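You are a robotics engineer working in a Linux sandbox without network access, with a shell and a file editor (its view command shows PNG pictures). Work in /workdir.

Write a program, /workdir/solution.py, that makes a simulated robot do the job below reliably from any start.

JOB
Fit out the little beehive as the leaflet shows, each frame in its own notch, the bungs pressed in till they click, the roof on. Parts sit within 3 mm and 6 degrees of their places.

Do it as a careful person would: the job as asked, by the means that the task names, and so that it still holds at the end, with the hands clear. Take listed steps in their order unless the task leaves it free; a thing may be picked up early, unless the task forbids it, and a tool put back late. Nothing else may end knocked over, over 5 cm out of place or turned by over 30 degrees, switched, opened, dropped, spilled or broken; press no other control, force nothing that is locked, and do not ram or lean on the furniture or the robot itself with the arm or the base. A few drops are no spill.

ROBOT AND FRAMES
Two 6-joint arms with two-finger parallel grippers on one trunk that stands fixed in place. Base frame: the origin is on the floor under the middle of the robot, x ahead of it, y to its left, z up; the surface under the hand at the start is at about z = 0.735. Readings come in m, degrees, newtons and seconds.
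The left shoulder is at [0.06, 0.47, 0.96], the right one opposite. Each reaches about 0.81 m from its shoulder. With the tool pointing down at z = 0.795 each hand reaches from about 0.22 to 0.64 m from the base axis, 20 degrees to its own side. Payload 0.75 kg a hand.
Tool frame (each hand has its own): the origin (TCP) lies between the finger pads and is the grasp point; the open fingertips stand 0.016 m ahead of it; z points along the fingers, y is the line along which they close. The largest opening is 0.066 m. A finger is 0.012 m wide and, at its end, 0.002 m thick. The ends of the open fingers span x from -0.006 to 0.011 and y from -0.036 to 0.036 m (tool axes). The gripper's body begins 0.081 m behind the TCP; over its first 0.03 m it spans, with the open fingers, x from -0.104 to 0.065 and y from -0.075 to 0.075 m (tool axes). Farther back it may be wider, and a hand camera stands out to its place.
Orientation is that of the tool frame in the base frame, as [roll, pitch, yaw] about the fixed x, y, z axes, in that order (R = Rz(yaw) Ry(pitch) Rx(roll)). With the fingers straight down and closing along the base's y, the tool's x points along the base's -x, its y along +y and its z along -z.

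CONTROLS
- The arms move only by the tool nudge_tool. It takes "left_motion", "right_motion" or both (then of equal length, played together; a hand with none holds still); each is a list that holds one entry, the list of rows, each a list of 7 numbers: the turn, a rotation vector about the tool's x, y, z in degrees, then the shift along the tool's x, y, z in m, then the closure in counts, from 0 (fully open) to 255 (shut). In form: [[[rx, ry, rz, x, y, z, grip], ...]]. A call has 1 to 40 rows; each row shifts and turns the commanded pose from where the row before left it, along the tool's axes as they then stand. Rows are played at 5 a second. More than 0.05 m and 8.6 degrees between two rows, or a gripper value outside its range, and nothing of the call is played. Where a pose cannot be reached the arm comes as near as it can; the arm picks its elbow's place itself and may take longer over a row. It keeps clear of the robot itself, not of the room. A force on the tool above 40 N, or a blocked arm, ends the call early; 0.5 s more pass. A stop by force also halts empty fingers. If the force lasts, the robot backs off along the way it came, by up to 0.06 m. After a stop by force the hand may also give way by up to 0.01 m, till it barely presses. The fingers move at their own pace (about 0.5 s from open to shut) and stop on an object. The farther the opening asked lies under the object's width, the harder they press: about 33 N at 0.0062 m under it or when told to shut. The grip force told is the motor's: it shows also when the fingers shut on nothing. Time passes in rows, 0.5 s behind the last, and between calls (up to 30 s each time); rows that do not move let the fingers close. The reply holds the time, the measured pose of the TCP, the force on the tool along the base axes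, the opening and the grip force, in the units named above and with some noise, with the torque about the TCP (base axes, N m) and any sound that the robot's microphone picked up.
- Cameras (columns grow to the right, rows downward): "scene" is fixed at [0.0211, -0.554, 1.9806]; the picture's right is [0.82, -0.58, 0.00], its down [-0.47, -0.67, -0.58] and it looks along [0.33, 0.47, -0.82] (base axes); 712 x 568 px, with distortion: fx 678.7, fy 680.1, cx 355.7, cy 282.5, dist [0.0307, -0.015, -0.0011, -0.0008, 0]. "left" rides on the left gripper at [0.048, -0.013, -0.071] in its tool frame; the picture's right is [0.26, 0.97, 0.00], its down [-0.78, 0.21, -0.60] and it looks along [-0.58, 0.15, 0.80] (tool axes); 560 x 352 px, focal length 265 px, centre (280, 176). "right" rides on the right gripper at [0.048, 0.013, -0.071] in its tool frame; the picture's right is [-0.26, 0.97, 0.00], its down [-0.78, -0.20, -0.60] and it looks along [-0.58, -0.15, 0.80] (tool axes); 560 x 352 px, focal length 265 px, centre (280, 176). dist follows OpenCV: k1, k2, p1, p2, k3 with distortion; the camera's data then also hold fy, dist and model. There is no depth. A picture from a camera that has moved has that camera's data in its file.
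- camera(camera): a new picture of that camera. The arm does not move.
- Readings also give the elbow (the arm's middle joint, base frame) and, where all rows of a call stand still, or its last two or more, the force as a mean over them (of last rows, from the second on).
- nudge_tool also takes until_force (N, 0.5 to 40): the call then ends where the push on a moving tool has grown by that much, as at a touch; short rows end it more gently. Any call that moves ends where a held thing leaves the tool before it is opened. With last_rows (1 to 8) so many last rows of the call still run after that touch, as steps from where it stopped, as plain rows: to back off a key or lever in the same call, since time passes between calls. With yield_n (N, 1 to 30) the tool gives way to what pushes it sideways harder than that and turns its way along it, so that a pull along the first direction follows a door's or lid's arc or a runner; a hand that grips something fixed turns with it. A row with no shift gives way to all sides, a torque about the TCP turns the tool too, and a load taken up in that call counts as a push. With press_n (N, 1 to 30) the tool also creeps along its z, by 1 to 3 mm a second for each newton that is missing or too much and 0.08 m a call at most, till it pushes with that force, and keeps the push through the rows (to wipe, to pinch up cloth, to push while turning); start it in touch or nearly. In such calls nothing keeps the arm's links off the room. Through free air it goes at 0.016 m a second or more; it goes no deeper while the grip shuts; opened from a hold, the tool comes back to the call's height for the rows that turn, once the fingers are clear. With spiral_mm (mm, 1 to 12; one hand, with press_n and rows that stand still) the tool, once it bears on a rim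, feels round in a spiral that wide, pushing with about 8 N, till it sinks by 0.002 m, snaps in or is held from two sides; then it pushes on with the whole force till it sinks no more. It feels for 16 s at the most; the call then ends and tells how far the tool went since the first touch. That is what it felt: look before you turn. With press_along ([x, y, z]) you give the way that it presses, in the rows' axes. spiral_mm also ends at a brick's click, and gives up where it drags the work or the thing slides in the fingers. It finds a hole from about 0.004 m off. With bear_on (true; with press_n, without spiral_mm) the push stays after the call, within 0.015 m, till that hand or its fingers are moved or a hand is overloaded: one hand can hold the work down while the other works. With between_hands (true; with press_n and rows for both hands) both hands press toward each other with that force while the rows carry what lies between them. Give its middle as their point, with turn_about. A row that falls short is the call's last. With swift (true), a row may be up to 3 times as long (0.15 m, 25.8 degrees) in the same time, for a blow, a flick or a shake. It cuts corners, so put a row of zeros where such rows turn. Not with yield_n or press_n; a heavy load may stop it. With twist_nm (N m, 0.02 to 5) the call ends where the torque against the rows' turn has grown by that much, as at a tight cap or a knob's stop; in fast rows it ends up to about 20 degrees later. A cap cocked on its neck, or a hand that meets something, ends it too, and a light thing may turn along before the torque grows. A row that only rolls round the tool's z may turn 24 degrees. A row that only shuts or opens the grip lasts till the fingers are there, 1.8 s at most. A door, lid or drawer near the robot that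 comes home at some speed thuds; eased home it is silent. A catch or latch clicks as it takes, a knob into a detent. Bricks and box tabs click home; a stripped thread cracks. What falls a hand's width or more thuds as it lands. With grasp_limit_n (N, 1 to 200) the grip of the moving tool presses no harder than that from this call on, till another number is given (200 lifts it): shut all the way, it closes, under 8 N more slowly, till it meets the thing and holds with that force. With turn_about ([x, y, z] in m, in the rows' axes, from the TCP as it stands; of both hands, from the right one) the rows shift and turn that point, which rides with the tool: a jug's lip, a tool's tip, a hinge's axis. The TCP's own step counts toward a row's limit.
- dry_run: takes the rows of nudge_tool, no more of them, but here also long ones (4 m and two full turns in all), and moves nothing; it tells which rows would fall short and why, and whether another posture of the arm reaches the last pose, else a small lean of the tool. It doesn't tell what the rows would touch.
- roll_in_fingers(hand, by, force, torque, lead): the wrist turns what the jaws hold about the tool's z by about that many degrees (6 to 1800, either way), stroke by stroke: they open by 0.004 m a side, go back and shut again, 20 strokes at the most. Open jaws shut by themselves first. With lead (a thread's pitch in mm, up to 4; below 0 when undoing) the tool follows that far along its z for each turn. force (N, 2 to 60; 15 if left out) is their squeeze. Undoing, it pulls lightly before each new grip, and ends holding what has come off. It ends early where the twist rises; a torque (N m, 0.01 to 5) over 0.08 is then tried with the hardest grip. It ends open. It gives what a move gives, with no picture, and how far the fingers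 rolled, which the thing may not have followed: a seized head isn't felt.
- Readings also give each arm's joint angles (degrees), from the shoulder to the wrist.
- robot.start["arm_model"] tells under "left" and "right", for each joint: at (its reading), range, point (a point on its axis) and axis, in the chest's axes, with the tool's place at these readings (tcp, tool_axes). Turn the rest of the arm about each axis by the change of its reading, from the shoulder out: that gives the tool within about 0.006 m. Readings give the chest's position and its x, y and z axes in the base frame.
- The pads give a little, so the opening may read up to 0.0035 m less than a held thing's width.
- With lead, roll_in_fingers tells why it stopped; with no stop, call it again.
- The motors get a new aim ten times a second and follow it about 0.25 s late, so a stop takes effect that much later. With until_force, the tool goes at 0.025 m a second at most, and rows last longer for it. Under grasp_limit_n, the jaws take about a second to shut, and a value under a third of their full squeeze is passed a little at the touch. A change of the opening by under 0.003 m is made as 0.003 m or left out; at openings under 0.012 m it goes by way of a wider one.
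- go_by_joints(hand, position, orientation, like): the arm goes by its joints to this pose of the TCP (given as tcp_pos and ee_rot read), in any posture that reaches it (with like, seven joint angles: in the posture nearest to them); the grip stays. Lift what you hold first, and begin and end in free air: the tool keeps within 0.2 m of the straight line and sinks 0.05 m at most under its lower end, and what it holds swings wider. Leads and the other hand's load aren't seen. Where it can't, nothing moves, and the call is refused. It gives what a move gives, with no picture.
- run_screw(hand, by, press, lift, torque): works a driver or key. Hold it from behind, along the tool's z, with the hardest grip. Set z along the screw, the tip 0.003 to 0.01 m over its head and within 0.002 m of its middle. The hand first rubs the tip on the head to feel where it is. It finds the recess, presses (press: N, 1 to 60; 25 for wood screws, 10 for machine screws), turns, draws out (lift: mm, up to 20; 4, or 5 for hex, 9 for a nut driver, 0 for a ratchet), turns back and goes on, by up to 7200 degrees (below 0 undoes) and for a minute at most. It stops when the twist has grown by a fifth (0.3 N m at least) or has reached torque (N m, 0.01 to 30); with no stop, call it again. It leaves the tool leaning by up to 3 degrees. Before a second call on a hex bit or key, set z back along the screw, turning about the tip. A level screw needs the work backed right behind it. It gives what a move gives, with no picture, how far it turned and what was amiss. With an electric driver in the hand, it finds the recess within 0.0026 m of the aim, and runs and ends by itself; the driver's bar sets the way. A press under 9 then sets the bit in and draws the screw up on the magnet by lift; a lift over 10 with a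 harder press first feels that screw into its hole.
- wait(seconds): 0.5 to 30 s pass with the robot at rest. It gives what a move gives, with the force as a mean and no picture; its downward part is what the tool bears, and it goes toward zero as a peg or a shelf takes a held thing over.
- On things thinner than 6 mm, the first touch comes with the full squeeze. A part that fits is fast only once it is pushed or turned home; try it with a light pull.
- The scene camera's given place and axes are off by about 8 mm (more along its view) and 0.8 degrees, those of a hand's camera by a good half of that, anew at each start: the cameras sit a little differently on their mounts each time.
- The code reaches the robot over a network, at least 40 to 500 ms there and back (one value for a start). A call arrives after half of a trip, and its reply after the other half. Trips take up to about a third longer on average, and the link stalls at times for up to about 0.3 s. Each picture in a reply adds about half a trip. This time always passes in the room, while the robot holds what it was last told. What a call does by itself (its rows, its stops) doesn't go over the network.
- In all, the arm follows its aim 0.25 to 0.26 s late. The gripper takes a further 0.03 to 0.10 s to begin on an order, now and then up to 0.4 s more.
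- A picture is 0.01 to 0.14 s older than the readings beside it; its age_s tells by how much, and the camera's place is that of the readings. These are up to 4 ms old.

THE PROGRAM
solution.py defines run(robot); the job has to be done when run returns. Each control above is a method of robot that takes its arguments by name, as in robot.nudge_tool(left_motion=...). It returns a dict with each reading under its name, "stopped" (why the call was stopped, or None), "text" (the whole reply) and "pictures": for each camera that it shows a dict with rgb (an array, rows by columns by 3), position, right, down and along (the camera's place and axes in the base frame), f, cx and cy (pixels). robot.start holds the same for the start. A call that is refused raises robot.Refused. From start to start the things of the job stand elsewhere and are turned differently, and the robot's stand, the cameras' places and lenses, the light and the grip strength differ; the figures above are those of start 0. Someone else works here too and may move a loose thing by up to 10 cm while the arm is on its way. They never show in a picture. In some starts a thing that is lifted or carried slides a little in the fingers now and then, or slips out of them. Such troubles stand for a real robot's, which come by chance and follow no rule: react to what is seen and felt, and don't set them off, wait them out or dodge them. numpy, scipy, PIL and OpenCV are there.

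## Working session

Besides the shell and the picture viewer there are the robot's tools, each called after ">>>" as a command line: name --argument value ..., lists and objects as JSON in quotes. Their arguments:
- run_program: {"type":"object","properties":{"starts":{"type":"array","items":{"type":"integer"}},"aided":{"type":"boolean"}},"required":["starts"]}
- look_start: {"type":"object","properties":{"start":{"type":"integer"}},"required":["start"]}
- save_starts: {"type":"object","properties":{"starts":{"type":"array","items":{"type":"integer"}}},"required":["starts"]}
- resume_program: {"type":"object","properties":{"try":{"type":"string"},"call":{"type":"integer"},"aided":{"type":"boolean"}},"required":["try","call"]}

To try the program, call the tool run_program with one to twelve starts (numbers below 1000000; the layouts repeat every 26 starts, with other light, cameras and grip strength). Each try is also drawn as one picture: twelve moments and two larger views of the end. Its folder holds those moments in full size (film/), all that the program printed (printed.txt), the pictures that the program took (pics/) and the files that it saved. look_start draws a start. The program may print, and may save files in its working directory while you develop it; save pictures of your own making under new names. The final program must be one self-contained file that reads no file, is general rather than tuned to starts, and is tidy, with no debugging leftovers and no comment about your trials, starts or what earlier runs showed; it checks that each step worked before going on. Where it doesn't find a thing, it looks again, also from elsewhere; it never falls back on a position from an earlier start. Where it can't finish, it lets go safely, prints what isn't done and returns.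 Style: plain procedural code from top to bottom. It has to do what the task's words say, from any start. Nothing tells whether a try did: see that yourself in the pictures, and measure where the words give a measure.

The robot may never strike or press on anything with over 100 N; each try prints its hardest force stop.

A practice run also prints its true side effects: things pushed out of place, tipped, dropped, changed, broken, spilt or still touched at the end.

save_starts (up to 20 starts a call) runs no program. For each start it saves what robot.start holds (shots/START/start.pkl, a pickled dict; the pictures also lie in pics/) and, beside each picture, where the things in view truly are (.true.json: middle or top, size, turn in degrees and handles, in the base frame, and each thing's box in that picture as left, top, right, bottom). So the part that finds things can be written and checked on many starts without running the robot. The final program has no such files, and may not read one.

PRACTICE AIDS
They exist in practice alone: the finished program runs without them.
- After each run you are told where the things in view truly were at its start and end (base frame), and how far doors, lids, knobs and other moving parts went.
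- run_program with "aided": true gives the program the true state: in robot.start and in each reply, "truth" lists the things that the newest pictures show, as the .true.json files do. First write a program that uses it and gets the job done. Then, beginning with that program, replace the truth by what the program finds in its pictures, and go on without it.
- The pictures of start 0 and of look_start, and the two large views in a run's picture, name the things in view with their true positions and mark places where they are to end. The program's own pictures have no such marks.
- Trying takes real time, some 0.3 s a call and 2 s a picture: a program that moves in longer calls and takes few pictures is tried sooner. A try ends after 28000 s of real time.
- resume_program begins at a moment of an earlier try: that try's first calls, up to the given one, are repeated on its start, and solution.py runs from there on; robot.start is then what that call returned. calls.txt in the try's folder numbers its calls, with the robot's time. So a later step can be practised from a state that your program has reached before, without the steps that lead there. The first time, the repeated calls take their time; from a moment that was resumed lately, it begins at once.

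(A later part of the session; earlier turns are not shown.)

```bash
cd /workdir && cat src/c_vision.py src/f_look.py
```

```text
# ---------------------------------------------------------------- fitting shapes to pictures

def project(picture, points):
    """Pixels of points that are given in the camera's frame."""
    depth = np.maximum(points[..., 2], 1e-3)
    x, y = points[..., 0] / depth, points[..., 1] / depth
    if picture.get('dist') is not None:
        k1, k2, p1, p2 = picture['dist'][:4]
        r = np.minimum(x * x + y * y, 1)
        radial = 1 + k1 * r + k2 * r * r
        x, y = x * radial + 2 * p1 * x * y + p2 * (r + 2 * x * x), y * radial + p1 * (r + 2 * y * y) + 2 * p2 * x * y
    return np.stack([picture['f'] * x + picture['cx'], (picture.get('fy') or picture['f']) * y + picture['cy']], -1) - 0.5


def pixel_values(image, pixels, outside):
    column, row = np.moveaxis(np.round(pixels).astype(int), -1, 0)
    height, width = image.shape[:2]
    values = image[np.clip(row, 0, height - 1), np.clip(column, 0, width - 1)]
    values[(column < 2) | (column > width - 3) | (row < 2) | (row > height - 3)] = outside
    return values


def develop(shot):
    """A picture of the robot with what the fitting needs; 'view' takes points into the camera's frame."""
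    axes = Rotation.from_matrix(np.array([shot['right'], shot['down'], shot['along']], float).T).as_matrix()
    return dict(shot, view=inverse(pose(axes, shot['position'])), hidden=np.zeros(shot['rgb'].shape[:2], bool),
                log=cv2.GaussianBlur(np.log(shot['rgb'].astype(np.float32) + 30), (0, 0), 0.7),
                hsv=cv2.cvtColor(cv2.GaussianBlur(shot['rgb'].astype(np.float32), (0, 0), 1), cv2.COLOR_RGB2HSV))


def mask_of(picture, solids, T):
    """The pixels that solids at the pose T cover."""
    mask = np.zeros(picture['rgb'].shape[:2], np.uint8)
    for _, corners in solids:
        local = apply(picture['view'] @ T, corners / 1000)
        if local[:, 2].max() > 0.01:
            cv2.fillConvexPoly(mask, cv2.convexHull(np.clip(project(picture, local), -9000, 9000).round().astype(np.int32)), 1)
    return cv2.dilate(mask, np.ones((5, 5), np.uint8)) > 0


def free_share(model, eye, points):
    """How much of each line of sight from eye to the points is free of the model's solids."""
    planes = model['planes'].astype(np.float32)
    height = (planes[..., :3] @ eye.astype(np.float32) + planes[..., 3])[..., None]
    rise = planes[..., :3] @ (points - eye).T.astype(np.float32)
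    crossing = -height / np.where(rise == 0, np.float32(1e-12), rise)
    entry = np.where(rise < 0, crossing, 0).max(1)
    return np.where(entry < np.where(rise >= 0, crossing, 1).min(1), entry, 1).min(0)


def unscreened(eye, points, screens):
    """Which of the points can be seen from eye past the screens (model, pose)."""
    seen = np.ones(len(points), bool)
    for model, T in screens:
        seen[seen] = free_share(model, apply(inverse(T), [eye])[0], apply(inverse(T), points[seen])) == 1
    return seen


def shown(picture, model, T, screens=(), in_view=True):
    """Edge points of the model at the pose T that the camera can see, about three pixels apart."""
    local = picture['view'] @ T
    eye = inverse(local)[:3, 3]
    points = apply(local, model['points'])
    pixels = project(picture, points)
    first, second = (((eye - model['points']) * model[face]).sum(1) > 0 for face in ('first', 'second'))
    good = (points[:, 2] > 0.015) & (~model['smooth'] | (first != second)) & (first | second | ~model['convex'])
    if in_view:
        good &= ~pixel_values(picture['hidden'], pixels, True)
    index = np.flatnonzero(good)
    size = np.linalg.norm(project(picture, points[index] + model['along'][index] @ local[:3, :3].T) - pixels[index], axis=1)
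    index = index[np.diff(np.floor(np.cumsum(np.minimum(size / 3, 1))), prepend=0) > 0]
    lifted = apply(T, model['points'][index] + model['outward'][index])
    return index[unscreened(inverse(picture['view'])[:3, 3], lifted, [(model, T), *screens])]


def edge_offsets(picture, model, T, index, reach):
    """For each edge point: pixels to the nearest edge of the picture, its strength, and how a step of T moves the point."""
    local = picture['view'] @ T
    points = apply(local, model['points'][index])
    pixels = project(picture, points)
    tangent = project(picture, points + 0.1 * model['along'][index] @ local[:3, :3].T) - pixels
    tangent /= np.linalg.norm(tangent, axis=1, keepdims=True) + 1e-12
    normal = np.c_[-tangent[:, 1], tangent[:, 0]]
    slope = np.c_[normal, -(normal * points[:, :2]).sum(1) / points[:, 2]] * (picture['f'] / points[:, 2:]) @ local[:3, :3]
    ticks = np.arange(-reach - 1, reach + 1.01, 0.5)
    line = pixels[:, None] + ticks[:, None] * normal[:, None]
    profile = sum(cv2.remap(picture['log'], (line + side * tangent[:, None]).astype(np.float32), None, cv2.INTER_LINEAR,
                            borderMode=cv2.BORDER_REPLICATE) for side in (-1.2, 0, 1.2))
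    contrast = np.linalg.norm(profile[:, 2:] - profile[:, :-2], axis=2) / 3
    before, here, after, ticks = contrast[:, :-2], contrast[:, 1:-1], contrast[:, 2:], ticks[2:-2]
    peak = (here >= before) & (here > after) & (here > 0.03) & ~pixel_values(picture['hidden'], line[:, 2:-2], True)
    merit = peak * np.sqrt(np.minimum(here, 0.6)) * np.exp(-0.5 * (ticks / (0.6 * reach)) ** 2)
    best = np.arange(len(index)), merit.argmax(1)
    found = merit[best] > 0
    offset = ticks[best[1]] + 0.25 * (before - after)[best] / np.minimum((before - 2 * here + after)[best], -1e-6)
    return found * offset, found * np.minimum(here[best] / 0.15, 1), np.c_[slope, np.cross(model['points'][index], slope)]


def refine(views, T, expected, doubt, reaches=(8, 5, 3, 2, 2)):
    """Fits a pose to the edges in views (picture, model, screens), given what was expected and with what covariance."""
    prior = np.linalg.inv(doubt)
    for number, reach in enumerate(reaches):
        if number % 2 == 0:
            indices = [shown(picture, model, T, screens) for picture, model, screens in views]
        found = [edge_offsets(picture, model, T, index, reach) for (picture, model, _), index in zip(views, indices) if len(index)]
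        if not found:
            return dict(pose=expected, doubt=doubt, score=0.0, count=0, strain=0.0)
        offset, strength, jacobian = map(np.concatenate, zip(*found))
        away, step = as_step(inverse(expected) @ T), np.zeros(6)
        for scale in (0.5, 0.5, 0.3, 0.3):
            weight = strength / (1 + ((offset - jacobian @ step) / (scale * reach)) ** 2) ** 2 * 2 / reach ** 2
            information = jacobian.T * weight @ jacobian + prior
            step = np.linalg.solve(information, jacobian.T * weight @ offset - prior @ away)
        T = T @ as_pose(step)
    score = np.mean(strength * np.exp(-0.5 * ((offset - jacobian @ step) / 0.8) ** 2))
    return dict(pose=T, doubt=np.linalg.inv(information), score=score, count=len(offset), strain=(away + step) @ prior @ (away + step))


def edge_maps(picture, blur):
    """How near each pixel lies to an edge, for each of twelve directions."""
    if ('edges', blur) not in picture:
        across, down = cv2.Sobel(picture['log'], -1, 1, 0) / 8, cv2.Sobel(picture['log'], -1, 0, 1) / 8
        a, b, c = (across * across).sum(2), (down * down).sum(2), (across * down).sum(2)
        strength, angle = np.clip((np.sqrt(a + b) - 0.02) / 0.1, 0, 1) * ~picture['hidden'], np.arctan2(2 * c, a - b)
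        disc = cv2.getStructuringElement(cv2.MORPH_ELLIPSE, (2 * blur + 1, 2 * blur + 1))
        maps = [cv2.GaussianBlur(strength * np.maximum(np.cos(angle - k * np.float32(np.pi / 6)), 0) ** 6, (0, 0), 0.8) for k in range(12)]
        maps = np.dstack([cv2.GaussianBlur(cv2.dilate(one, disc), (0, 0), 0.6 * blur) for one in maps])
        maps[picture['hidden']] = maps[:2] = maps[-2:] = maps[:, :2] = maps[:, -2:] = 0.2
        picture['edges', blur] = maps
    return picture['edges', blur]


def rough_scores(picture, model, poses, index, blur):
    """How well these edge points lie on the picture's edges, for many poses."""
    maps, scores = edge_maps(picture, blur), []
    index = index[::len(index) // 90 + 1]
    for first in range(0, len(poses), 4000):
        local = (picture['view'] @ poses[first:first + 4000]).astype(np.float32)
        pixels = project(picture, apply(local, model['points'][index].astype(np.float32)))
        tangent = project(picture, apply(local, (model['points'] + model['along'])[index].astype(np.float32))) - pixels
        direction = np.round(np.arctan2(tangent[..., 0], -tangent[..., 1]) * (12 / np.pi)).astype(int) % 12
        column, row = (np.clip(pixels[..., k] + 0.5, 0, maps.shape[1 - k] - 1).astype(int) for k in (0, 1))
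        scores.append(maps[row, column, direction].sum(1) / max(len(index), 1))
    return np.concatenate(scores)


def search(views, expected, doubt, tries=3000, keep=5):
    """Like refine, but it first tries many poses that the covariance allows."""
    poses = expected @ as_pose(random.normal(size=(tries, 6)) @ np.linalg.cholesky(doubt).T)
    scores = sum(rough_scores(picture, model, poses, shown(picture, model, expected, screens), 4) for picture, model, screens in views)
    starts = [expected, *poses[np.argsort(-scores)[:keep]]]
    return max((refine(views, start, expected, doubt, (10, 8, 5, 3, 2, 2)) for start in starts),
               key=lambda fit: (fit['score'] - 0.3) * fit['count'] - fit['strain'] / 2)


# ---------------------------------------------------------------- looking, and calibrating on the hive

BOARD_TOP, BOARD_THICKNESS = 0.744, 0.009
FAULTS = np.r_[1, 1, 1, 3, 2, 3, spread([18, 18, 6], 0.7), spread(1.5, 0.3)]
scene = {}


def photograph(robot, camera):
    picture = develop(robot.camera(camera=camera)['pictures'][camera])
    if camera in arms:
        arm = arms[camera]
        note_pose(camera, inverse(arm['given_camera'] @ picture['view']))
        picture.update(q=arm['q'], width=arm['width'])
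        place_picture(picture, camera)
    else:
        picture['view'] = scene.get('view', picture['view'])
    for hand, arm in arms.items():
        if hand != camera and (arm['held'] or camera == 'scene'):
            picture['hidden'] |= mask_of(picture, finger_solids(arm['width']) + HAND_BODY, tool_pose(hand))
    return picture


def place_picture(picture, hand):
    tool = tool_pose(hand, picture['q'])
    picture['view'] = inverse(tool @ arms[hand]['camera'])
    picture['hidden'] = mask_of(picture, finger_solids(picture['width']), tool)


def screens(*but):
    """What may stand in the way of a look."""
    held = [(model_of(arm['held']), tool_pose(hand) @ things[arm['held']]['in tool'])
            for hand, arm in arms.items() if arm['held'] not in (None, *but)]
    return held + [(model_of(name), things[name]['pose']) for name in standing('table', 'board', 'stand', 'clutter', *but)]


def viewpoints(hand, target, distances, elevations, count=2500):
    """Joint angles from which the hand's camera looks past the fingers at the target."""
    azimuth, roll = random.uniform(-180, 180, (2, count))
    sight = turn(2, azimuth) @ turn(1, 90 + random.uniform(*elevations, count)) @ turn(2, roll)
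    camera = pose(sight @ turn(0, -17), target - sight[:, :, 2] * random.uniform(*distances, (count, 1)))
    q = joints_for(hand, camera @ inverse(arms[hand]['camera']))
    return q[(joint_room(q) > 8) & (np.abs(q[:, 3]) < 110)]


def sets_level(T, height):
    return pose(turn(2, np.degrees(np.arctan2(T[1, 0] - T[0, 1], T[0, 0] + T[1, 1]))), [T[0, 3], T[1, 3], height])


def find_hive(robot):
    """Finds the hive in the scene camera's picture. From here on, all places are reckoned from it."""
    for _ in range(3):
        picture = photograph(robot, 'scene')
        x, y, yaw = (v.ravel() for v in np.meshgrid(np.arange(0.4, 0.7, 0.007), np.arange(-0.3, 0.3, 0.007), np.arange(-16, 17, 4)))
        poses = pose(turn(2, yaw), np.c_[x, y, np.full(len(x), BOARD_TOP)])
        scores = rough_scores(picture, MODELS['hive'], poses, shown(picture, MODELS['hive'], poses[len(poses) // 2]), 2)
        fits = []
        for start in poses[np.argsort(-scores)[:12]]:
            doubt = covariance([10, 10, 1], [0.2, 0.2, 3]) + covariance(8, 0.6, inverse(picture['view'] @ start))
            fits.append((refine([(picture, MODELS['hive'], ())], start, start, doubt, (5, 4, 3, 2, 2)), start, doubt))
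        fit, start, doubt = max(fits, key=lambda one: one[0]['score'])
        if fit['score'] > 0.4:
            break
    else:
        raise Trouble('the hive was not found')
    views = [(picture, MODELS['hive'], ()), (picture, MODELS['board'], [(MODELS['hive'], fit['pose'])])]
    seen = refine(views, fit['pose'], start, doubt, (5, 4, 3, 2, 2))['pose']
    hive = sets_level(seen, BOARD_TOP)
    scene['view'] = picture['view'] = picture['view'] @ seen @ inverse(hive)
    for name in ('hive', 'board', 'table', 'clutter'):
        put_thing(name, name, hive)
    put_thing('leaflet', 'leaflet', hive @ pose(turn(1, 32), [0.17, 0, -BOARD_THICKNESS]))
    return picture


def calibrate_camera(hand, pictures):
    """Finds the camera's true place on the hand from the outlines of the fingers."""
    views, given = [], arms[hand]['given_camera']
    for picture in pictures:
        model = build_model(finger_solids(picture['width']), gap=0.5)
        tips = (model['stuff'] == 'wedge') & (model['points'][:, 2] > -0.036)
        model.update({key: value[tips] for key, value in model.items() if len(value) == len(tips)}, smooth=tips[tips])
        views.append((dict(picture, view=np.eye(4), hidden=np.zeros_like(picture['hidden'])), model, ()))
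    fit = search(views, inverse(given), covariance(3.5, 0.3, given), 6000, 8)
    arms[hand]['camera'] = inverse(fit['pose'])
    return fit['score'] > 0.6


def hive_in_camera(hand, q, faults):
    """Gives the arm these faults, in units of their usual size; returns where its camera would see the hive."""
    arm, values = arms[hand], faults * FAULTS
    arm.update(offsets=values[:6], base=shift(shoulder(hand)) @ as_pose(values[6:12]) @ shift(-shoulder(hand)),
               flange=as_pose(values[12:]))
    return inverse(tool_pose(hand, q) @ arm['camera']) @ things['hive']['pose']


def fit_faults(hand, sightings):
    """The arm's faults that explain the sightings of the hive best, their covariance, and each sighting's misfit."""
    faults = np.zeros(len(FAULTS))
    for round_ in range(7):
        information, pull, misfits = np.eye(len(faults)), -faults, []
        for q, seen, doubt in sightings:
            jacobian = derivative(lambda values: hive_in_camera(hand, q, values), faults)
            miss, weight = as_step(inverse(hive_in_camera(hand, q, faults)) @ seen), np.linalg.inv(doubt)
            misfits.append(miss @ weight @ miss)
            weight = weight / (1 + misfits[-1] / 20 * (round_ > 2))
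            information, pull = information + jacobian.T @ weight @ jacobian, pull + jacobian.T @ weight @ miss
        faults = faults + np.linalg.solve(information, pull)
    return faults, np.linalg.inv(information), np.array(misfits)


def telling_views(hand, count):
    """Views of the hive that together tell most about the arm's faults, in a handy order."""
    candidates = viewpoints(hand, apply(things['hive']['pose'], [[-0.02, 0, 0.08]])[0], (0.2, 0.3), (35, 80))
    candidates = candidates[clearance(hand, candidates, OPEN) > 0.04][:60]
    rows = [derivative(lambda values: hive_in_camera(hand, q, values), np.zeros(len(FAULTS))) / spread(0.4, 0.15)[:, None]
            for q in candidates]
    hive_in_camera(hand, arms[hand]['q'], np.zeros(len(FAULTS)))
    information, chosen = np.eye(len(FAULTS)), []
    for _ in range(count):
        chosen.append(np.argmax([np.linalg.slogdet(information + row.T @ row)[1] for row in rows]))
        information = information + rows[chosen[-1]].T @ rows[chosen[-1]]
    return sorted(candidates[chosen], key=lambda q: q[5])


def calibrate_arm(robot, hand):
    """Looks at the hive from several sides and works out how the arm and its camera differ from their readings."""
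    pictures = []
    for count in (6, 4, 4):
        for q, width in zip(telling_views(hand, count), (OPEN, 0.045, 0.025, 0.035, 0.055, OPEN)):
            arms[hand]['grip'] = width
            travel(robot, hand, q)
            pictures.append(photograph(robot, hand))
        arms[hand]['grip'] = OPEN
        if not calibrate_camera(hand, pictures):
            continue
        sightings, (faults, doubt, misfits) = [], fit_faults(hand, [])
        for picture in pictures + pictures[:2]:
            jacobian = derivative(lambda values: hive_in_camera(hand, picture['q'], values), faults)
            noise = covariance(0.2, 0.04, inverse(hive_in_camera(hand, picture['q'], faults)))
            place_picture(picture, hand)
            if not any(q is picture['q'] for q, _, _ in sightings):
                fit = search([(picture, MODELS['hive'], ())], things['hive']['pose'], jacobian @ doubt @ jacobian.T + 25 * noise, 8000)
                if fit['score'] > 0.55:
                    sightings.append((picture['q'], picture['view'] @ fit['pose'], fit['doubt'] + noise))
                    faults, doubt, misfits = fit_faults(hand, sightings)
        hive_in_camera(hand, arms[hand]['q'], faults)
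        note('misfits', hand, misfits)  #D
        if (misfits < 30).sum() >= 5:
            arms[hand]['open view'] = pictures[0]
            return put_thing('stand', 'stand', arms[hand]['base'])
    raise Trouble('the %s arm could not be calibrated' % hand)
```

```bash
cd /workdir && cat src/g_find.py src/h_plan.py
```

```text
# ---------------------------------------------------------------- finding the parts

# Hue, how far it may be off, least and most saturation.
TINTS = {'red': (3, 13, 0.38, 1), 'yellow': (52, 11, 0.25, 1), 'brown': (16, 14, 0.22, 1), 'green': (125, 35, 0.14, 1),
         'teal': (185, 40, 0.05, 1), 'wood': (40, 16, 0.04, 0.7), 'white': (0, 180, 0, 0.14), 'metal': (0, 180, 0, 0.2),
         'black': (0, 180, 0, 0.3)}
FRAMES = ('honey', 'foundation', 'brood')
UPRIGHT, ON_FACE, ON_SIDE, ON_HEAD = np.eye(3), turn(1, 90), turn(0, 90), turn(0, 180)
# The ways in which a part can lie, each with the turn about the upright after which it looks the same.
RESTS = {'block': [(UPRIGHT, 180), (ON_FACE, 360), (ON_SIDE, 360), (ON_HEAD, 180)],
         'landing': [(UPRIGHT, 360), (turn(1, 158), 360), (turn(1, -90), 360), (ON_FACE, 360)],
         'bung': [(UPRIGHT, 1), (ON_FACE, 360), (ON_HEAD, 1)],
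         'crown': [(UPRIGHT, 180)], 'roof': [(UPRIGHT, 180)],
         **{kind: [(UPRIGHT, 180), (ON_SIDE, 360)] for kind in (*FRAMES, 'excluder', 'feeder')}}


def corners_of(kind):
    return np.vstack([corners for _, corners in SOLIDS[kind]]) / 1000


def middle_of(kind):
    return (corners_of(kind).min(0) + corners_of(kind).max(0)) / 2


def resting(kind, R, spots):
    """Poses of a part that is turned by R and lies with its middle over these spots of the ground."""
    offset = -R @ middle_of(kind)
    offset[2] = -(corners_of(kind) @ R[2]).min()
    return pose(R, spots + offset)


def ground(places, *but):
    """The highest points of the standing things over these places."""
    spots, eye = np.c_[places[:, :2], np.full(len(places), 0.6)], np.array([0.5, 0, 60])
    shares = [free_share(model_of(name), apply(inverse(things[name]['pose']), [eye])[0], apply(inverse(things[name]['pose']), spots))
              for name in standing('clutter', *but)]
    return np.c_[places[:, :2], 60 - 59.4 * np.min(shares, 0)]


def spots_around(centre, reach, gap, *but):
    """Spots of the ground within both arms' field."""
    x, y = np.meshgrid(np.arange(0.19, 0.78, gap), np.arange(-0.64, 0.64, gap))
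    near = np.hypot(x - centre[0], y - centre[1]) < reach
    spots = ground(np.c_[x[near], y[near]], *but)
    return spots[spots[:, 2] < BOARD_TOP + 0.15]


def in_sight(picture, points):
    local = apply(picture['view'], points)
    return (local[..., 2] > 0.02) & ~pixel_values(picture['hidden'], project(picture, local), True)


def tinted(picture, tint, points):
    hue, span, least, most = TINTS[tint]
    values = pixel_values(picture['hsv'], project(picture, apply(picture['view'], points)), -1)
    return (np.abs((values[..., 0] - hue + 180) % 360 - 180) <= span) & (values[..., 1] >= least) & (values[..., 1] <= most)


def tint_share(pictures, kind, T, blinds):
    """How much of the part's first solid shows in its colour."""
    tint, corners = SOLIDS[kind][0]
    points = apply(T, (corners.min(0) + np.ptp(corners, axis=0) * list(itertools.product((0.2, 0.5, 0.8), repeat=3))) / 1000)
    hits = [tinted(picture, tint, points)[in_sight(picture, points) & unscreened(inverse(picture['view'])[:3, 3], points, blinds)]
            for picture in pictures]
    return sum(map(np.sum, hits)) / max(sum(map(len, hits)), 1)


def guesses(picture, kind, spots, count):
    """Poses of the part over these spots that the picture's colours and edges suggest, with their scores."""
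    tint, corners = SOLIDS[kind][0]
    spots, model, found = spots[in_sight(picture, spots + Z * middle_of(kind)[2])], MODELS[kind], []
    for rest, period in RESTS[kind]:
        for yaw in np.arange(0, period, min(15, 0.9 / np.ptp(corners_of(kind), axis=0).max())):
            poses = resting(kind, turn(2, yaw) @ rest, spots)
            poses = poses[tinted(picture, tint, apply(poses, [corners.mean(0) / 1000])[:, 0])]
            if len(poses):
                index = shown(picture, model, poses[len(poses) // 2], in_view=False)
                poses = poses[np.argsort(-rough_scores(picture, model, poses, index[::len(index) // 16 + 1], 3))[:150]]
                found += zip(rough_scores(picture, model, poses, index, 2), poses)
    return distinct(sorted(found, key=lambda one: -one[0])[:600], count)


def distinct(scored, count):
    kept = []
    for score, T in scored:
        if len(kept) < count and all(np.linalg.norm(T[:3, 3] - other[:3, 3]) > 0.012 or np.trace(T[:3, :3].T @ other[:3, :3]) < 2.8
                                     for _, other in kept):
            kept.append((score, T))
    return kept


def merit(fit):
    return (fit['score'] - 0.3) * fit['count'] - fit['strain'] / 2


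def note_fit(name, fit):
    """Notes where a part lies, not sunk into what it lies on."""
    sunk = min(room_around(apply(fit['pose'], model_of(name)['points'])[None], 0, standing('table', 'board'))[0], 0)
    things[name].update(pose=shift(-sunk * Z) @ fit['pose'], doubt=fit['doubt'], last=fit['pose'][:3, 3], loose=True, lost=False)


def spot_part(name, pictures, centre, reach):
    """Looks for a part in the pictures, within reach of centre, and tells whether it was found."""
    kind, blinds = things[name]['kind'], screens(name)
    spots = spots_around(centre, reach, 0.006, name)
    starts = sorted((guess for picture in pictures for guess in guesses(picture, kind, spots, 6)), key=lambda one: -one[0])
    fits = []
    for _, T in distinct(starts, 20):
        views = [(picture, MODELS[kind], blinds) for picture in pictures if in_sight(picture, apply(T, corners_of(kind))).any()]
        level = shift(middle_of(kind)) @ pose(T[:3, :3].T)
        fit = refine(views, T, T, covariance([5, 5, 4], [8, 8, 12], level), (8, 8, 5, 5, 3, 2, 2))
        room = room_around(apply(fit['pose'], MODELS[kind]['points'])[None], 0, (name, 'clutter'))[0]
        if fit['score'] > 0.55 and fit['count'] > 60 and -0.004 < room < 0.005 and tint_share(pictures, kind, fit['pose'], blinds) > 0.35:
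            fits.append(fit)
    if fits:
        note_fit(name, max(fits, key=merit))
    note('spot', name, len(pictures), *([max(fits, key=merit)] if fits else ['NOT FOUND']))  #D
    return bool(fits)


def spot_held_frames(pictures):
    """Finds the frames and the excluder that stand in the holders of the parts board."""
    board = things['board']['pose']
    stands = [('honey', 'frame holder', board @ shift([0.078, y, 0])) for y in 0.187 + 0.052 * np.arange(5)]
    stands.append(('excluder', 'excluder holder', board @ shift([-0.1, -0.185, 0])))
    for number, (_, holder, T) in enumerate(stands):
        put_thing('holder %d' % number, holder, T)
    for number, (kind, _, T) in enumerate(stands):
        blinds = screens() + [(MODELS[other], U) for other, _, U in stands if U is not T]
        if kind in FRAMES:
            kind = max(FRAMES, key=lambda kind: 0.15 if kind == 'foundation' else tint_share(pictures, kind, T, blinds))
        fit = refine([(picture, MODELS[kind], blinds) for picture in pictures], T, T, covariance([2, 2, 1], 1.5), (5, 5, 3, 2, 2))
        names = [name for name, thing in things.items() if thing['kind'] == kind and thing['pose'] is None]
        note('holder', number, kind, fit)  #D
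        if names and fit['score'] > 0.5:
            note_fit(names[0], fit)


def free_hand(robot, hand):
    """Gets the other arm out of this one's way."""
    if not arms[OTHER[hand]]['held']:
        park(robot, OTHER[hand])


def seen_from(picture, points, blinds):
    eye = inverse(picture['view'])[:3, 3]
    seen = in_sight(picture, points) & (np.linalg.norm(points - eye, axis=1) < 0.42)
    seen[seen] = unscreened(eye, points[seen], blinds)
    return seen


def look_over(robot, points, pictures, count, distances=(0.24, 0.33)):
    """Adds pictures of those of the points that the pictures so far show least."""
    blinds, views = screens(), []
    for hand in HANDS:
        q = viewpoints(hand, points[random.integers(len(points), size=2500)], distances, (50, 85))
        q = q[tool_pose(hand, q)[:, 2, 3] > BOARD_TOP + 0.125][:200]
        for one in q[room_around(*arm_points(hand, q, OPEN)) > 0.02][:120]:
            picture = dict(arms[hand]['open view'], view=inverse(tool_pose(hand, one) @ arms[hand]['camera']))
            views.append((hand, one, seen_from(picture, points, blinds)))
    if not views:
        return pictures
    wanted, chosen = 0.3 ** sum((seen_from(picture, points, blinds) for picture in pictures if 'q' in picture), np.zeros(len(points))), []
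    for _ in range(count):
        chosen.append(max(views, key=lambda view: view[2] @ wanted * (1 - np.abs(view[1] - arms[view[0]]['q']).sum() / 3000)))
        wanted = wanted * 0.3 ** chosen[-1][2]
    for hand, q, _ in sorted(chosen, key=lambda view: (view[0], view[1][5])):
        free_hand(robot, hand)
        arms[hand]['grip'] = OPEN
        travel(robot, hand, q)
        pictures = pictures + [photograph(robot, hand)]
    return pictures


def missing():
    order = ('roof', 'feeder', 'crown', *FRAMES, 'excluder', 'landing', 'block', 'bung')
    return sorted((name for name, thing in things.items() if thing['pose'] is None), key=lambda name: order.index(things[name]['kind']))


def survey(robot, picture):
    """Looks over the whole table and finds the parts."""
    centre = things['hive']['pose'][:3, 3] - 0.1 * X
    spots = spots_around(centre, 0.52, 0.03)
    spots = spots[spots[:, 2] < BOARD_TOP + 0.005]
    pictures = look_over(robot, spots + 0.02 * Z, [picture], 8)
    spot_held_frames(pictures)
    for count in (0, 4, 4):
        if missing():
            pictures = look_over(robot, spots + 0.01 * Z, pictures, count)
        for name in missing():
            spot_part(name, pictures, centre, 1)
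    del things['clutter']


def look_for(robot, name):
    """Looks for a part anew, near its last place first, and tells whether it was found."""
    centre, pictures = things[name].get('last', things['hive']['pose'][:3, 3]), []
    for reach, count in ((0.14, 2), (0.14, 2), (0.3, 4), (1, 8)):
        spots = spots_around(centre, reach, reach ** 0.5 / 25)
        pictures = look_over(robot, spots + 0.015 * Z, pictures, count)
        if spot_part(name, pictures, centre, reach):
            return True
    return False


def sight(picture, name):
    """Fits a standing thing to one more picture."""
    thing = things[name]
    doubt = thing.get('doubt', 0) + covariance(1.2, 0.8, shift(middle_of(thing['kind'])))
    return search([(picture, model_of(name), screens(name))], thing['pose'], doubt, 500, 2)


def notice_changes(picture):
    """Forgets the places of the parts that the picture should show but does not, and tells whether there are any."""
    known = len(standing())
    for name in standing():
        if things[name].get('loose') and np.linalg.norm(apply(picture['view'], [things[name]['pose'][:3, 3]])) < 0.4:
            whole = len(shown(picture, model_of(name), things[name]['pose'], in_view=False))
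            if len(shown(picture, model_of(name), things[name]['pose'], screens(name))) > max(25, 0.6 * whole):
                if sight(picture, name)['score'] < 0.35:
                    note('GONE', name, sight(picture, name))  #D
                    things[name]['pose'] = None
    return len(standing()) < known


def confirm(robot, name):
    """Makes sure of a part's place, and of those of its neighbours."""
    if things[name]['pose'] is not None:
        points = apply(things[name]['pose'], model_of(name)['points'] + 4 * model_of(name)['outward'])
        for picture in look_over(robot, points[::len(points) // 60 + 1], [], 1, (0.17, 0.26)):
            fit = sight(picture, name)
            note('confirm', name, fit)  #D
            if fit['score'] > 0.5 and fit['strain'] < 30:
                note_fit(name, fit)
                notice_changes(picture)
            else:
                things[name]['pose'] = None
    for other in missing():
        if other == name or not things[other].get('lost'):
            things[other]['lost'] = not look_for(robot, other)
    if things[name]['pose'] is None:
        raise Trouble('the %s was not found' % name)

# ---------------------------------------------------------------- choosing grasps and ways

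PAD = np.array([0.0032, 0, 0.012])
ABOVE = 0.014
ALONG_BAR = range(-36, 37, 6)
# For each kind: the axis that the fingers close along, the width there, and the points for the pads' middle.
GRIPS = {'block': [(1, 26, [-1.5, 0, 1.5], [0], [38]), (1, 50, [0], [0], [20]), (0, 12, [0], [0], [24, 34])],
         'landing': [(1, 36, [-14.5], [0], [14.5, 15.5]), (0, 10, [-14.5], [-8, 0, 8], [14.5, 15.5])],
         'excluder': [(1, 10, ALONG_BAR, [0], [81, 83.5])],
         'feeder': [(1, 14, ALONG_BAR, [0], [80, 81.5])],
         'crown': [(1, 14, ALONG_BAR, [0], [19, 21, 23])],
         'roof': [(0, 16, [0], ALONG_BAR, [47, 50, 53])],
         'bung': [(1, 28, [0], [0], [15])],
         **{kind: [(1, 18, ALONG_BAR, [0], [76, 78.5])] for kind in FRAMES}}
grasp_lists = {}


def grasps_of(kind):
    """The poses of the tool on a part, with the width held and a cost for holding it off its middle or by its edge."""
    if kind not in grasp_lists:
        lists = []
        for axis, width, *ranges in GRIPS[kind]:
            x, y, z, angle, flip = np.array(list(itertools.product(*ranges, range(0, 360, 5), (0, 180)))).T
            across = (turn(2, 90), np.eye(3), turn(0, 90))[axis]
            G = pose(across @ turn(1, angle) @ turn(2, flip), np.c_[x, y, z] / 1000) @ shift(-PAD)
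            fit = (flip == 0) | (kind == 'landing')
            points, pad = hand_points(width / 1000 + 0.004)
            fit[fit] = (distance_to(MODELS[kind], apply(G[fit], points), 0.01) - pad).min(1) > 0.001
            lists.append((G[fit], np.full(fit.sum(), width / 1000), ((x * x + y * y) / 18 ** 2 + (z - z.min()) / 4)[fit]))
        grasp_lists[kind] = [np.concatenate(column) for column in zip(*lists)]
    return grasp_lists[kind]


def likenesses(kind):
    """The turns after which a part looks the same."""
    return pose(turn(2, np.arange(0, 360, {'landing': 360, 'bung': 15}.get(kind, 180))))


def berth(base, T, gates, lead=0.0, drops=(0.0,)):
    """A place for a part on the thing base. On its way in, it passes narrow mouths at the heights gates, and it comes
    from lead in front of the place. It may be let go at the heights drops."""
    return dict(base=base, pose=T, gates=gates, lead=lead, drops=np.array(drops))


def notch(number, kind):
    bar = SOLIDS[kind][0][1][:, 2].min()
    seat = shift(np.array([0, NOTCHES[number][0], 98.9 - bar]) / 1000)
    return berth('hive', seat, (0.117 - seat[2, 3], 0.018), drops=(0, 0.003, 0.006, 0.009, 0.012))


def berth_pose(place):
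    return things[place['base']]['pose'] @ place['pose']


def way_out(name):
    """How high a part has to be lifted till it is clear of what surrounds it."""
    heights = np.arange(0.02, 0.125, 0.005)
    room = room_around(apply(shift(Z * heights[:, None]) @ things[name]['pose'], model_of(name)['points'][::3]), 0, (name,))
    return heights[np.argmax(room > 0.006)]


def backed(P):
    """The tool's pose before it comes down to P, and after it has left."""
    return shift(0.03 * Z - 0.025 * P[..., :3, 2]) @ P


def reach_costs(hand, P, lifted):
    """Joint angles for the tool's poses P, and a cost that is infinite where the way to them is out of reach."""
    q = joints_for(hand, np.stack([P, lifted, backed(P)]))
    room = np.minimum(joint_room(q), q[..., 2] - 26).min(0)
    sight = P[..., 2, :3] @ arms[hand]['camera'][:3, 2]
    cost = 3 * (1 + sight) + 4 / np.maximum(room, 1) + 20 / q[0, ..., 4].clip(1)
    return q[0], np.where((room > 2) & (np.ptp(q, axis=0).max(-1) < 45), cost, np.inf)


def hand_room(name, P, width):
    """The room round the hand, opened so far, while it comes down to each of the tool's poses P."""
    points, pad = hand_points(width)
    room = np.concatenate([room_around(apply(P[first:first + 300], points), pad, (name,), 0.008) for first in range(0, len(P), 300)])
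    for higher in (shift(0.012 * Z) @ P, backed(P)):
        room[room > 0] = np.minimum(room[room > 0], room_around(apply(higher[room > 0], points), pad, (name,), 0.008))
    return room


def room_costs(name, P, widths, cost):
    """Adds to the finite costs for want of room."""
    for width in np.unique(widths):
        chosen = np.isfinite(cost) & (widths == width)
        if chosen.any():
            room = hand_room(name, P[chosen], width)
            cost[chosen] += np.where(room > 0.0005, 0.004 / (room.clip(0) + 0.001), np.inf)
    return cost


def taking(hand, name, T, G, widths, height, roughly=False):
    """For each likeness of the part at T and each grasp: the tool's pose, the joint angles and the cost of taking it."""
    P = (T @ likenesses(things[name]['kind']))[:, None] @ G
    q, cost = reach_costs(hand, P, shift(height * Z) @ P)
    return P, q, cost if roughly else room_costs(name, P, widths + 0.007, cost)


def putting(hand, name, place, G, widths, roughly=False):
    """The same for putting it in a place, with the heights at which it is let go as a further, first axis."""
    T = berth_pose(place)
    P = (T @ likenesses(things[name]['kind']))[:, None] @ G
    lifted = shift((place['gates'][0] + ABOVE) * Z - place['lead'] * T[:3, 0]) @ P
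    P = shift(place['drops'][:, None, None, None] * Z) @ P
    q, cost = reach_costs(hand, P, np.broadcast_to(lifted, P.shape))
    cost += place['drops'][:, None, None] / 0.006
    return P, q, cost if roughly else room_costs(name, P, widths + 0.003, cost)


def spare_places(name):
    """Places where a part can wait for a new grip."""
    kind = things[name]['kind']
    places = []
    if kind in (*FRAMES, 'excluder', 'feeder'):
        places += [notch(number, kind) for number, (_, width) in enumerate(NOTCHES) if width > GRIPS[kind][0][1]]
        places = [place for place in places if room_around(apply(berth_pose(place), model_of(name)['points'])[None], 0, (name, 'hive'))[0] > 0.004]
    if kind not in (*FRAMES, 'excluder'):
        rests = [R for R, _ in RESTS[kind][:2 if kind == 'block' else 1]]
        spots = ground(random.uniform([0.22, -0.4], [0.5, 0.4], (3000, 2)), name)
        R = turn(2, random.uniform(0, 360, len(spots))) @ np.array(rests)[random.integers(len(rests), size=len(spots))]
        poses = np.array([resting(kind, *pair) for pair in zip(R, spots)])
        points = apply(poses, surface_points(SOLIDS[kind], 25))
        level = np.ptp(ground(apply(poses, corners_of(kind)[::3]).reshape(-1, 3), name)[:, 2].reshape(len(poses), -1), axis=1) < 0.001
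        free = level & (spots[:, 2] < BOARD_TOP + 0.001) & (room_around(points, 0, (name, 'table', 'board')) > 0.015)
        places += [berth('table', inverse(things['table']['pose']) @ T, (0.0,)) for T in poses[free][:250]]
    return places


def leaning(degrees):
    """Leans the tool about its pads, toward one finger."""
    return shift(PAD) @ pose(turn(0, degrees)) @ shift(-PAD)


def moves_of(name, home, lean):
    """Moves that bring a part home, or to a place on the way there, each with its cost."""
    T, height = things[name]['pose'], way_out(name)
    G, widths, costs = grasps_of(things[name]['kind'])
    takes = {hand: taking(hand, name, T, G @ leaning(lean), widths, height) for hand in HANDS}

    def best_move(hand, place, roughly=False):
        P, q, cost = takes[hand]
        k = np.flatnonzero(np.isfinite(cost.min(0)))
        _, end_q, end_cost = putting(hand, name, place, G[k], widths[k], roughly)
        total = costs[k] + cost[:, None, k] + end_cost.min(0) + np.abs(q[:, None, k] - end_q[0])[..., 3:].sum(-1) / 200
        if not np.isfinite(total).any():
            return np.inf, None
        like, _, best = np.unravel_index(total.argmin(), total.shape)
        grasp = likenesses(things[name]['kind'])[like] @ G[k[best]]
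        return total.min(), dict(hand=hand, grasp=grasp, lean=leaning(lean), width=widths[k[best]], place=place)

    def onward(hand, place, roughly=False):
        k = np.flatnonzero(np.isfinite(ends[hand]))
        up = place['gates'][0] + ABOVE
        return (ends[hand][k] + taking(hand, name, berth_pose(place), G[k], widths[k], up, roughly)[2]).min(initial=np.inf)

    moves = [best_move(hand, home) for hand in HANDS]
    if min(cost for cost, _ in moves) > 12 and any(np.isfinite(cost).any() for _, _, cost in takes.values()):
        ends = {hand: costs + putting(hand, name, home, G, widths)[2].min((0, 1)) for hand in HANDS}
        places = spare_places(name)
        rough = [min(best_move(hand, place, True)[0] for hand in HANDS) + min(onward(hand, place, True) for hand in HANDS) for place in places]
        for number in np.argsort(rough)[:min(25, np.isfinite(rough).sum())]:
            cost, move = min((best_move(hand, places[number]) for hand in HANDS), key=lambda one: one[0])
            moves.append((cost + min(onward(hand, places[number]) for hand in HANDS), move))
    return moves


def plan_move(name, home):
    """The next move of a part: the hand, its grasp and lean, the width held, and the place to bring it to."""
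    for leans in ((0,), (5, -5), (10, -10), (15, -15)):
        cost, move = min((one for lean in leans for one in moves_of(name, home, lean)), key=lambda one: one[0])
        if np.isfinite(cost):
            note('PLAN', name, move['hand'], cost, leans[0], things[name]['pose'] @ move['grasp'], move['place'] is home)  #D
            return move
    raise Trouble('no grip on the %s leads to its place' % name)


def homes():
    """The parts in the leaflet's order, each with its kind and its place."""
    frames = [('honey', 4), ('foundation', 3), ('brood', 2), ('foundation', 1), ('honey', 0)]
    return [('entrance block', 'block', berth('hive', shift([-0.07255, 0, 0.0218]), (0.018,), lead=0.012)),
            ('landing board', 'landing', berth('hive', shift([-0.105, 0, 0.0118]), (0.013,))),
            *(('frame %d' % (number + 1), kind, notch(number, kind)) for kind, number in frames),
            ('queen excluder', 'excluder', notch(5, 'excluder')), ('feeder', 'feeder', notch(6, 'feeder')),
            ('crown board', 'crown', berth('hive', shift([0, 0, 0.1128]), (0.0045,))),
            ('first bung', 'bung', berth('crown board', shift([0, 0.0695, 0.0036]), (0.007,))),
            ('second bung', 'bung', berth('crown board', shift([0, -0.0695, 0.0036]), (0.007,))),
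            ('roof', 'roof', berth('hive', shift([0, 0, 0.1098]), (0.033,)))]
```

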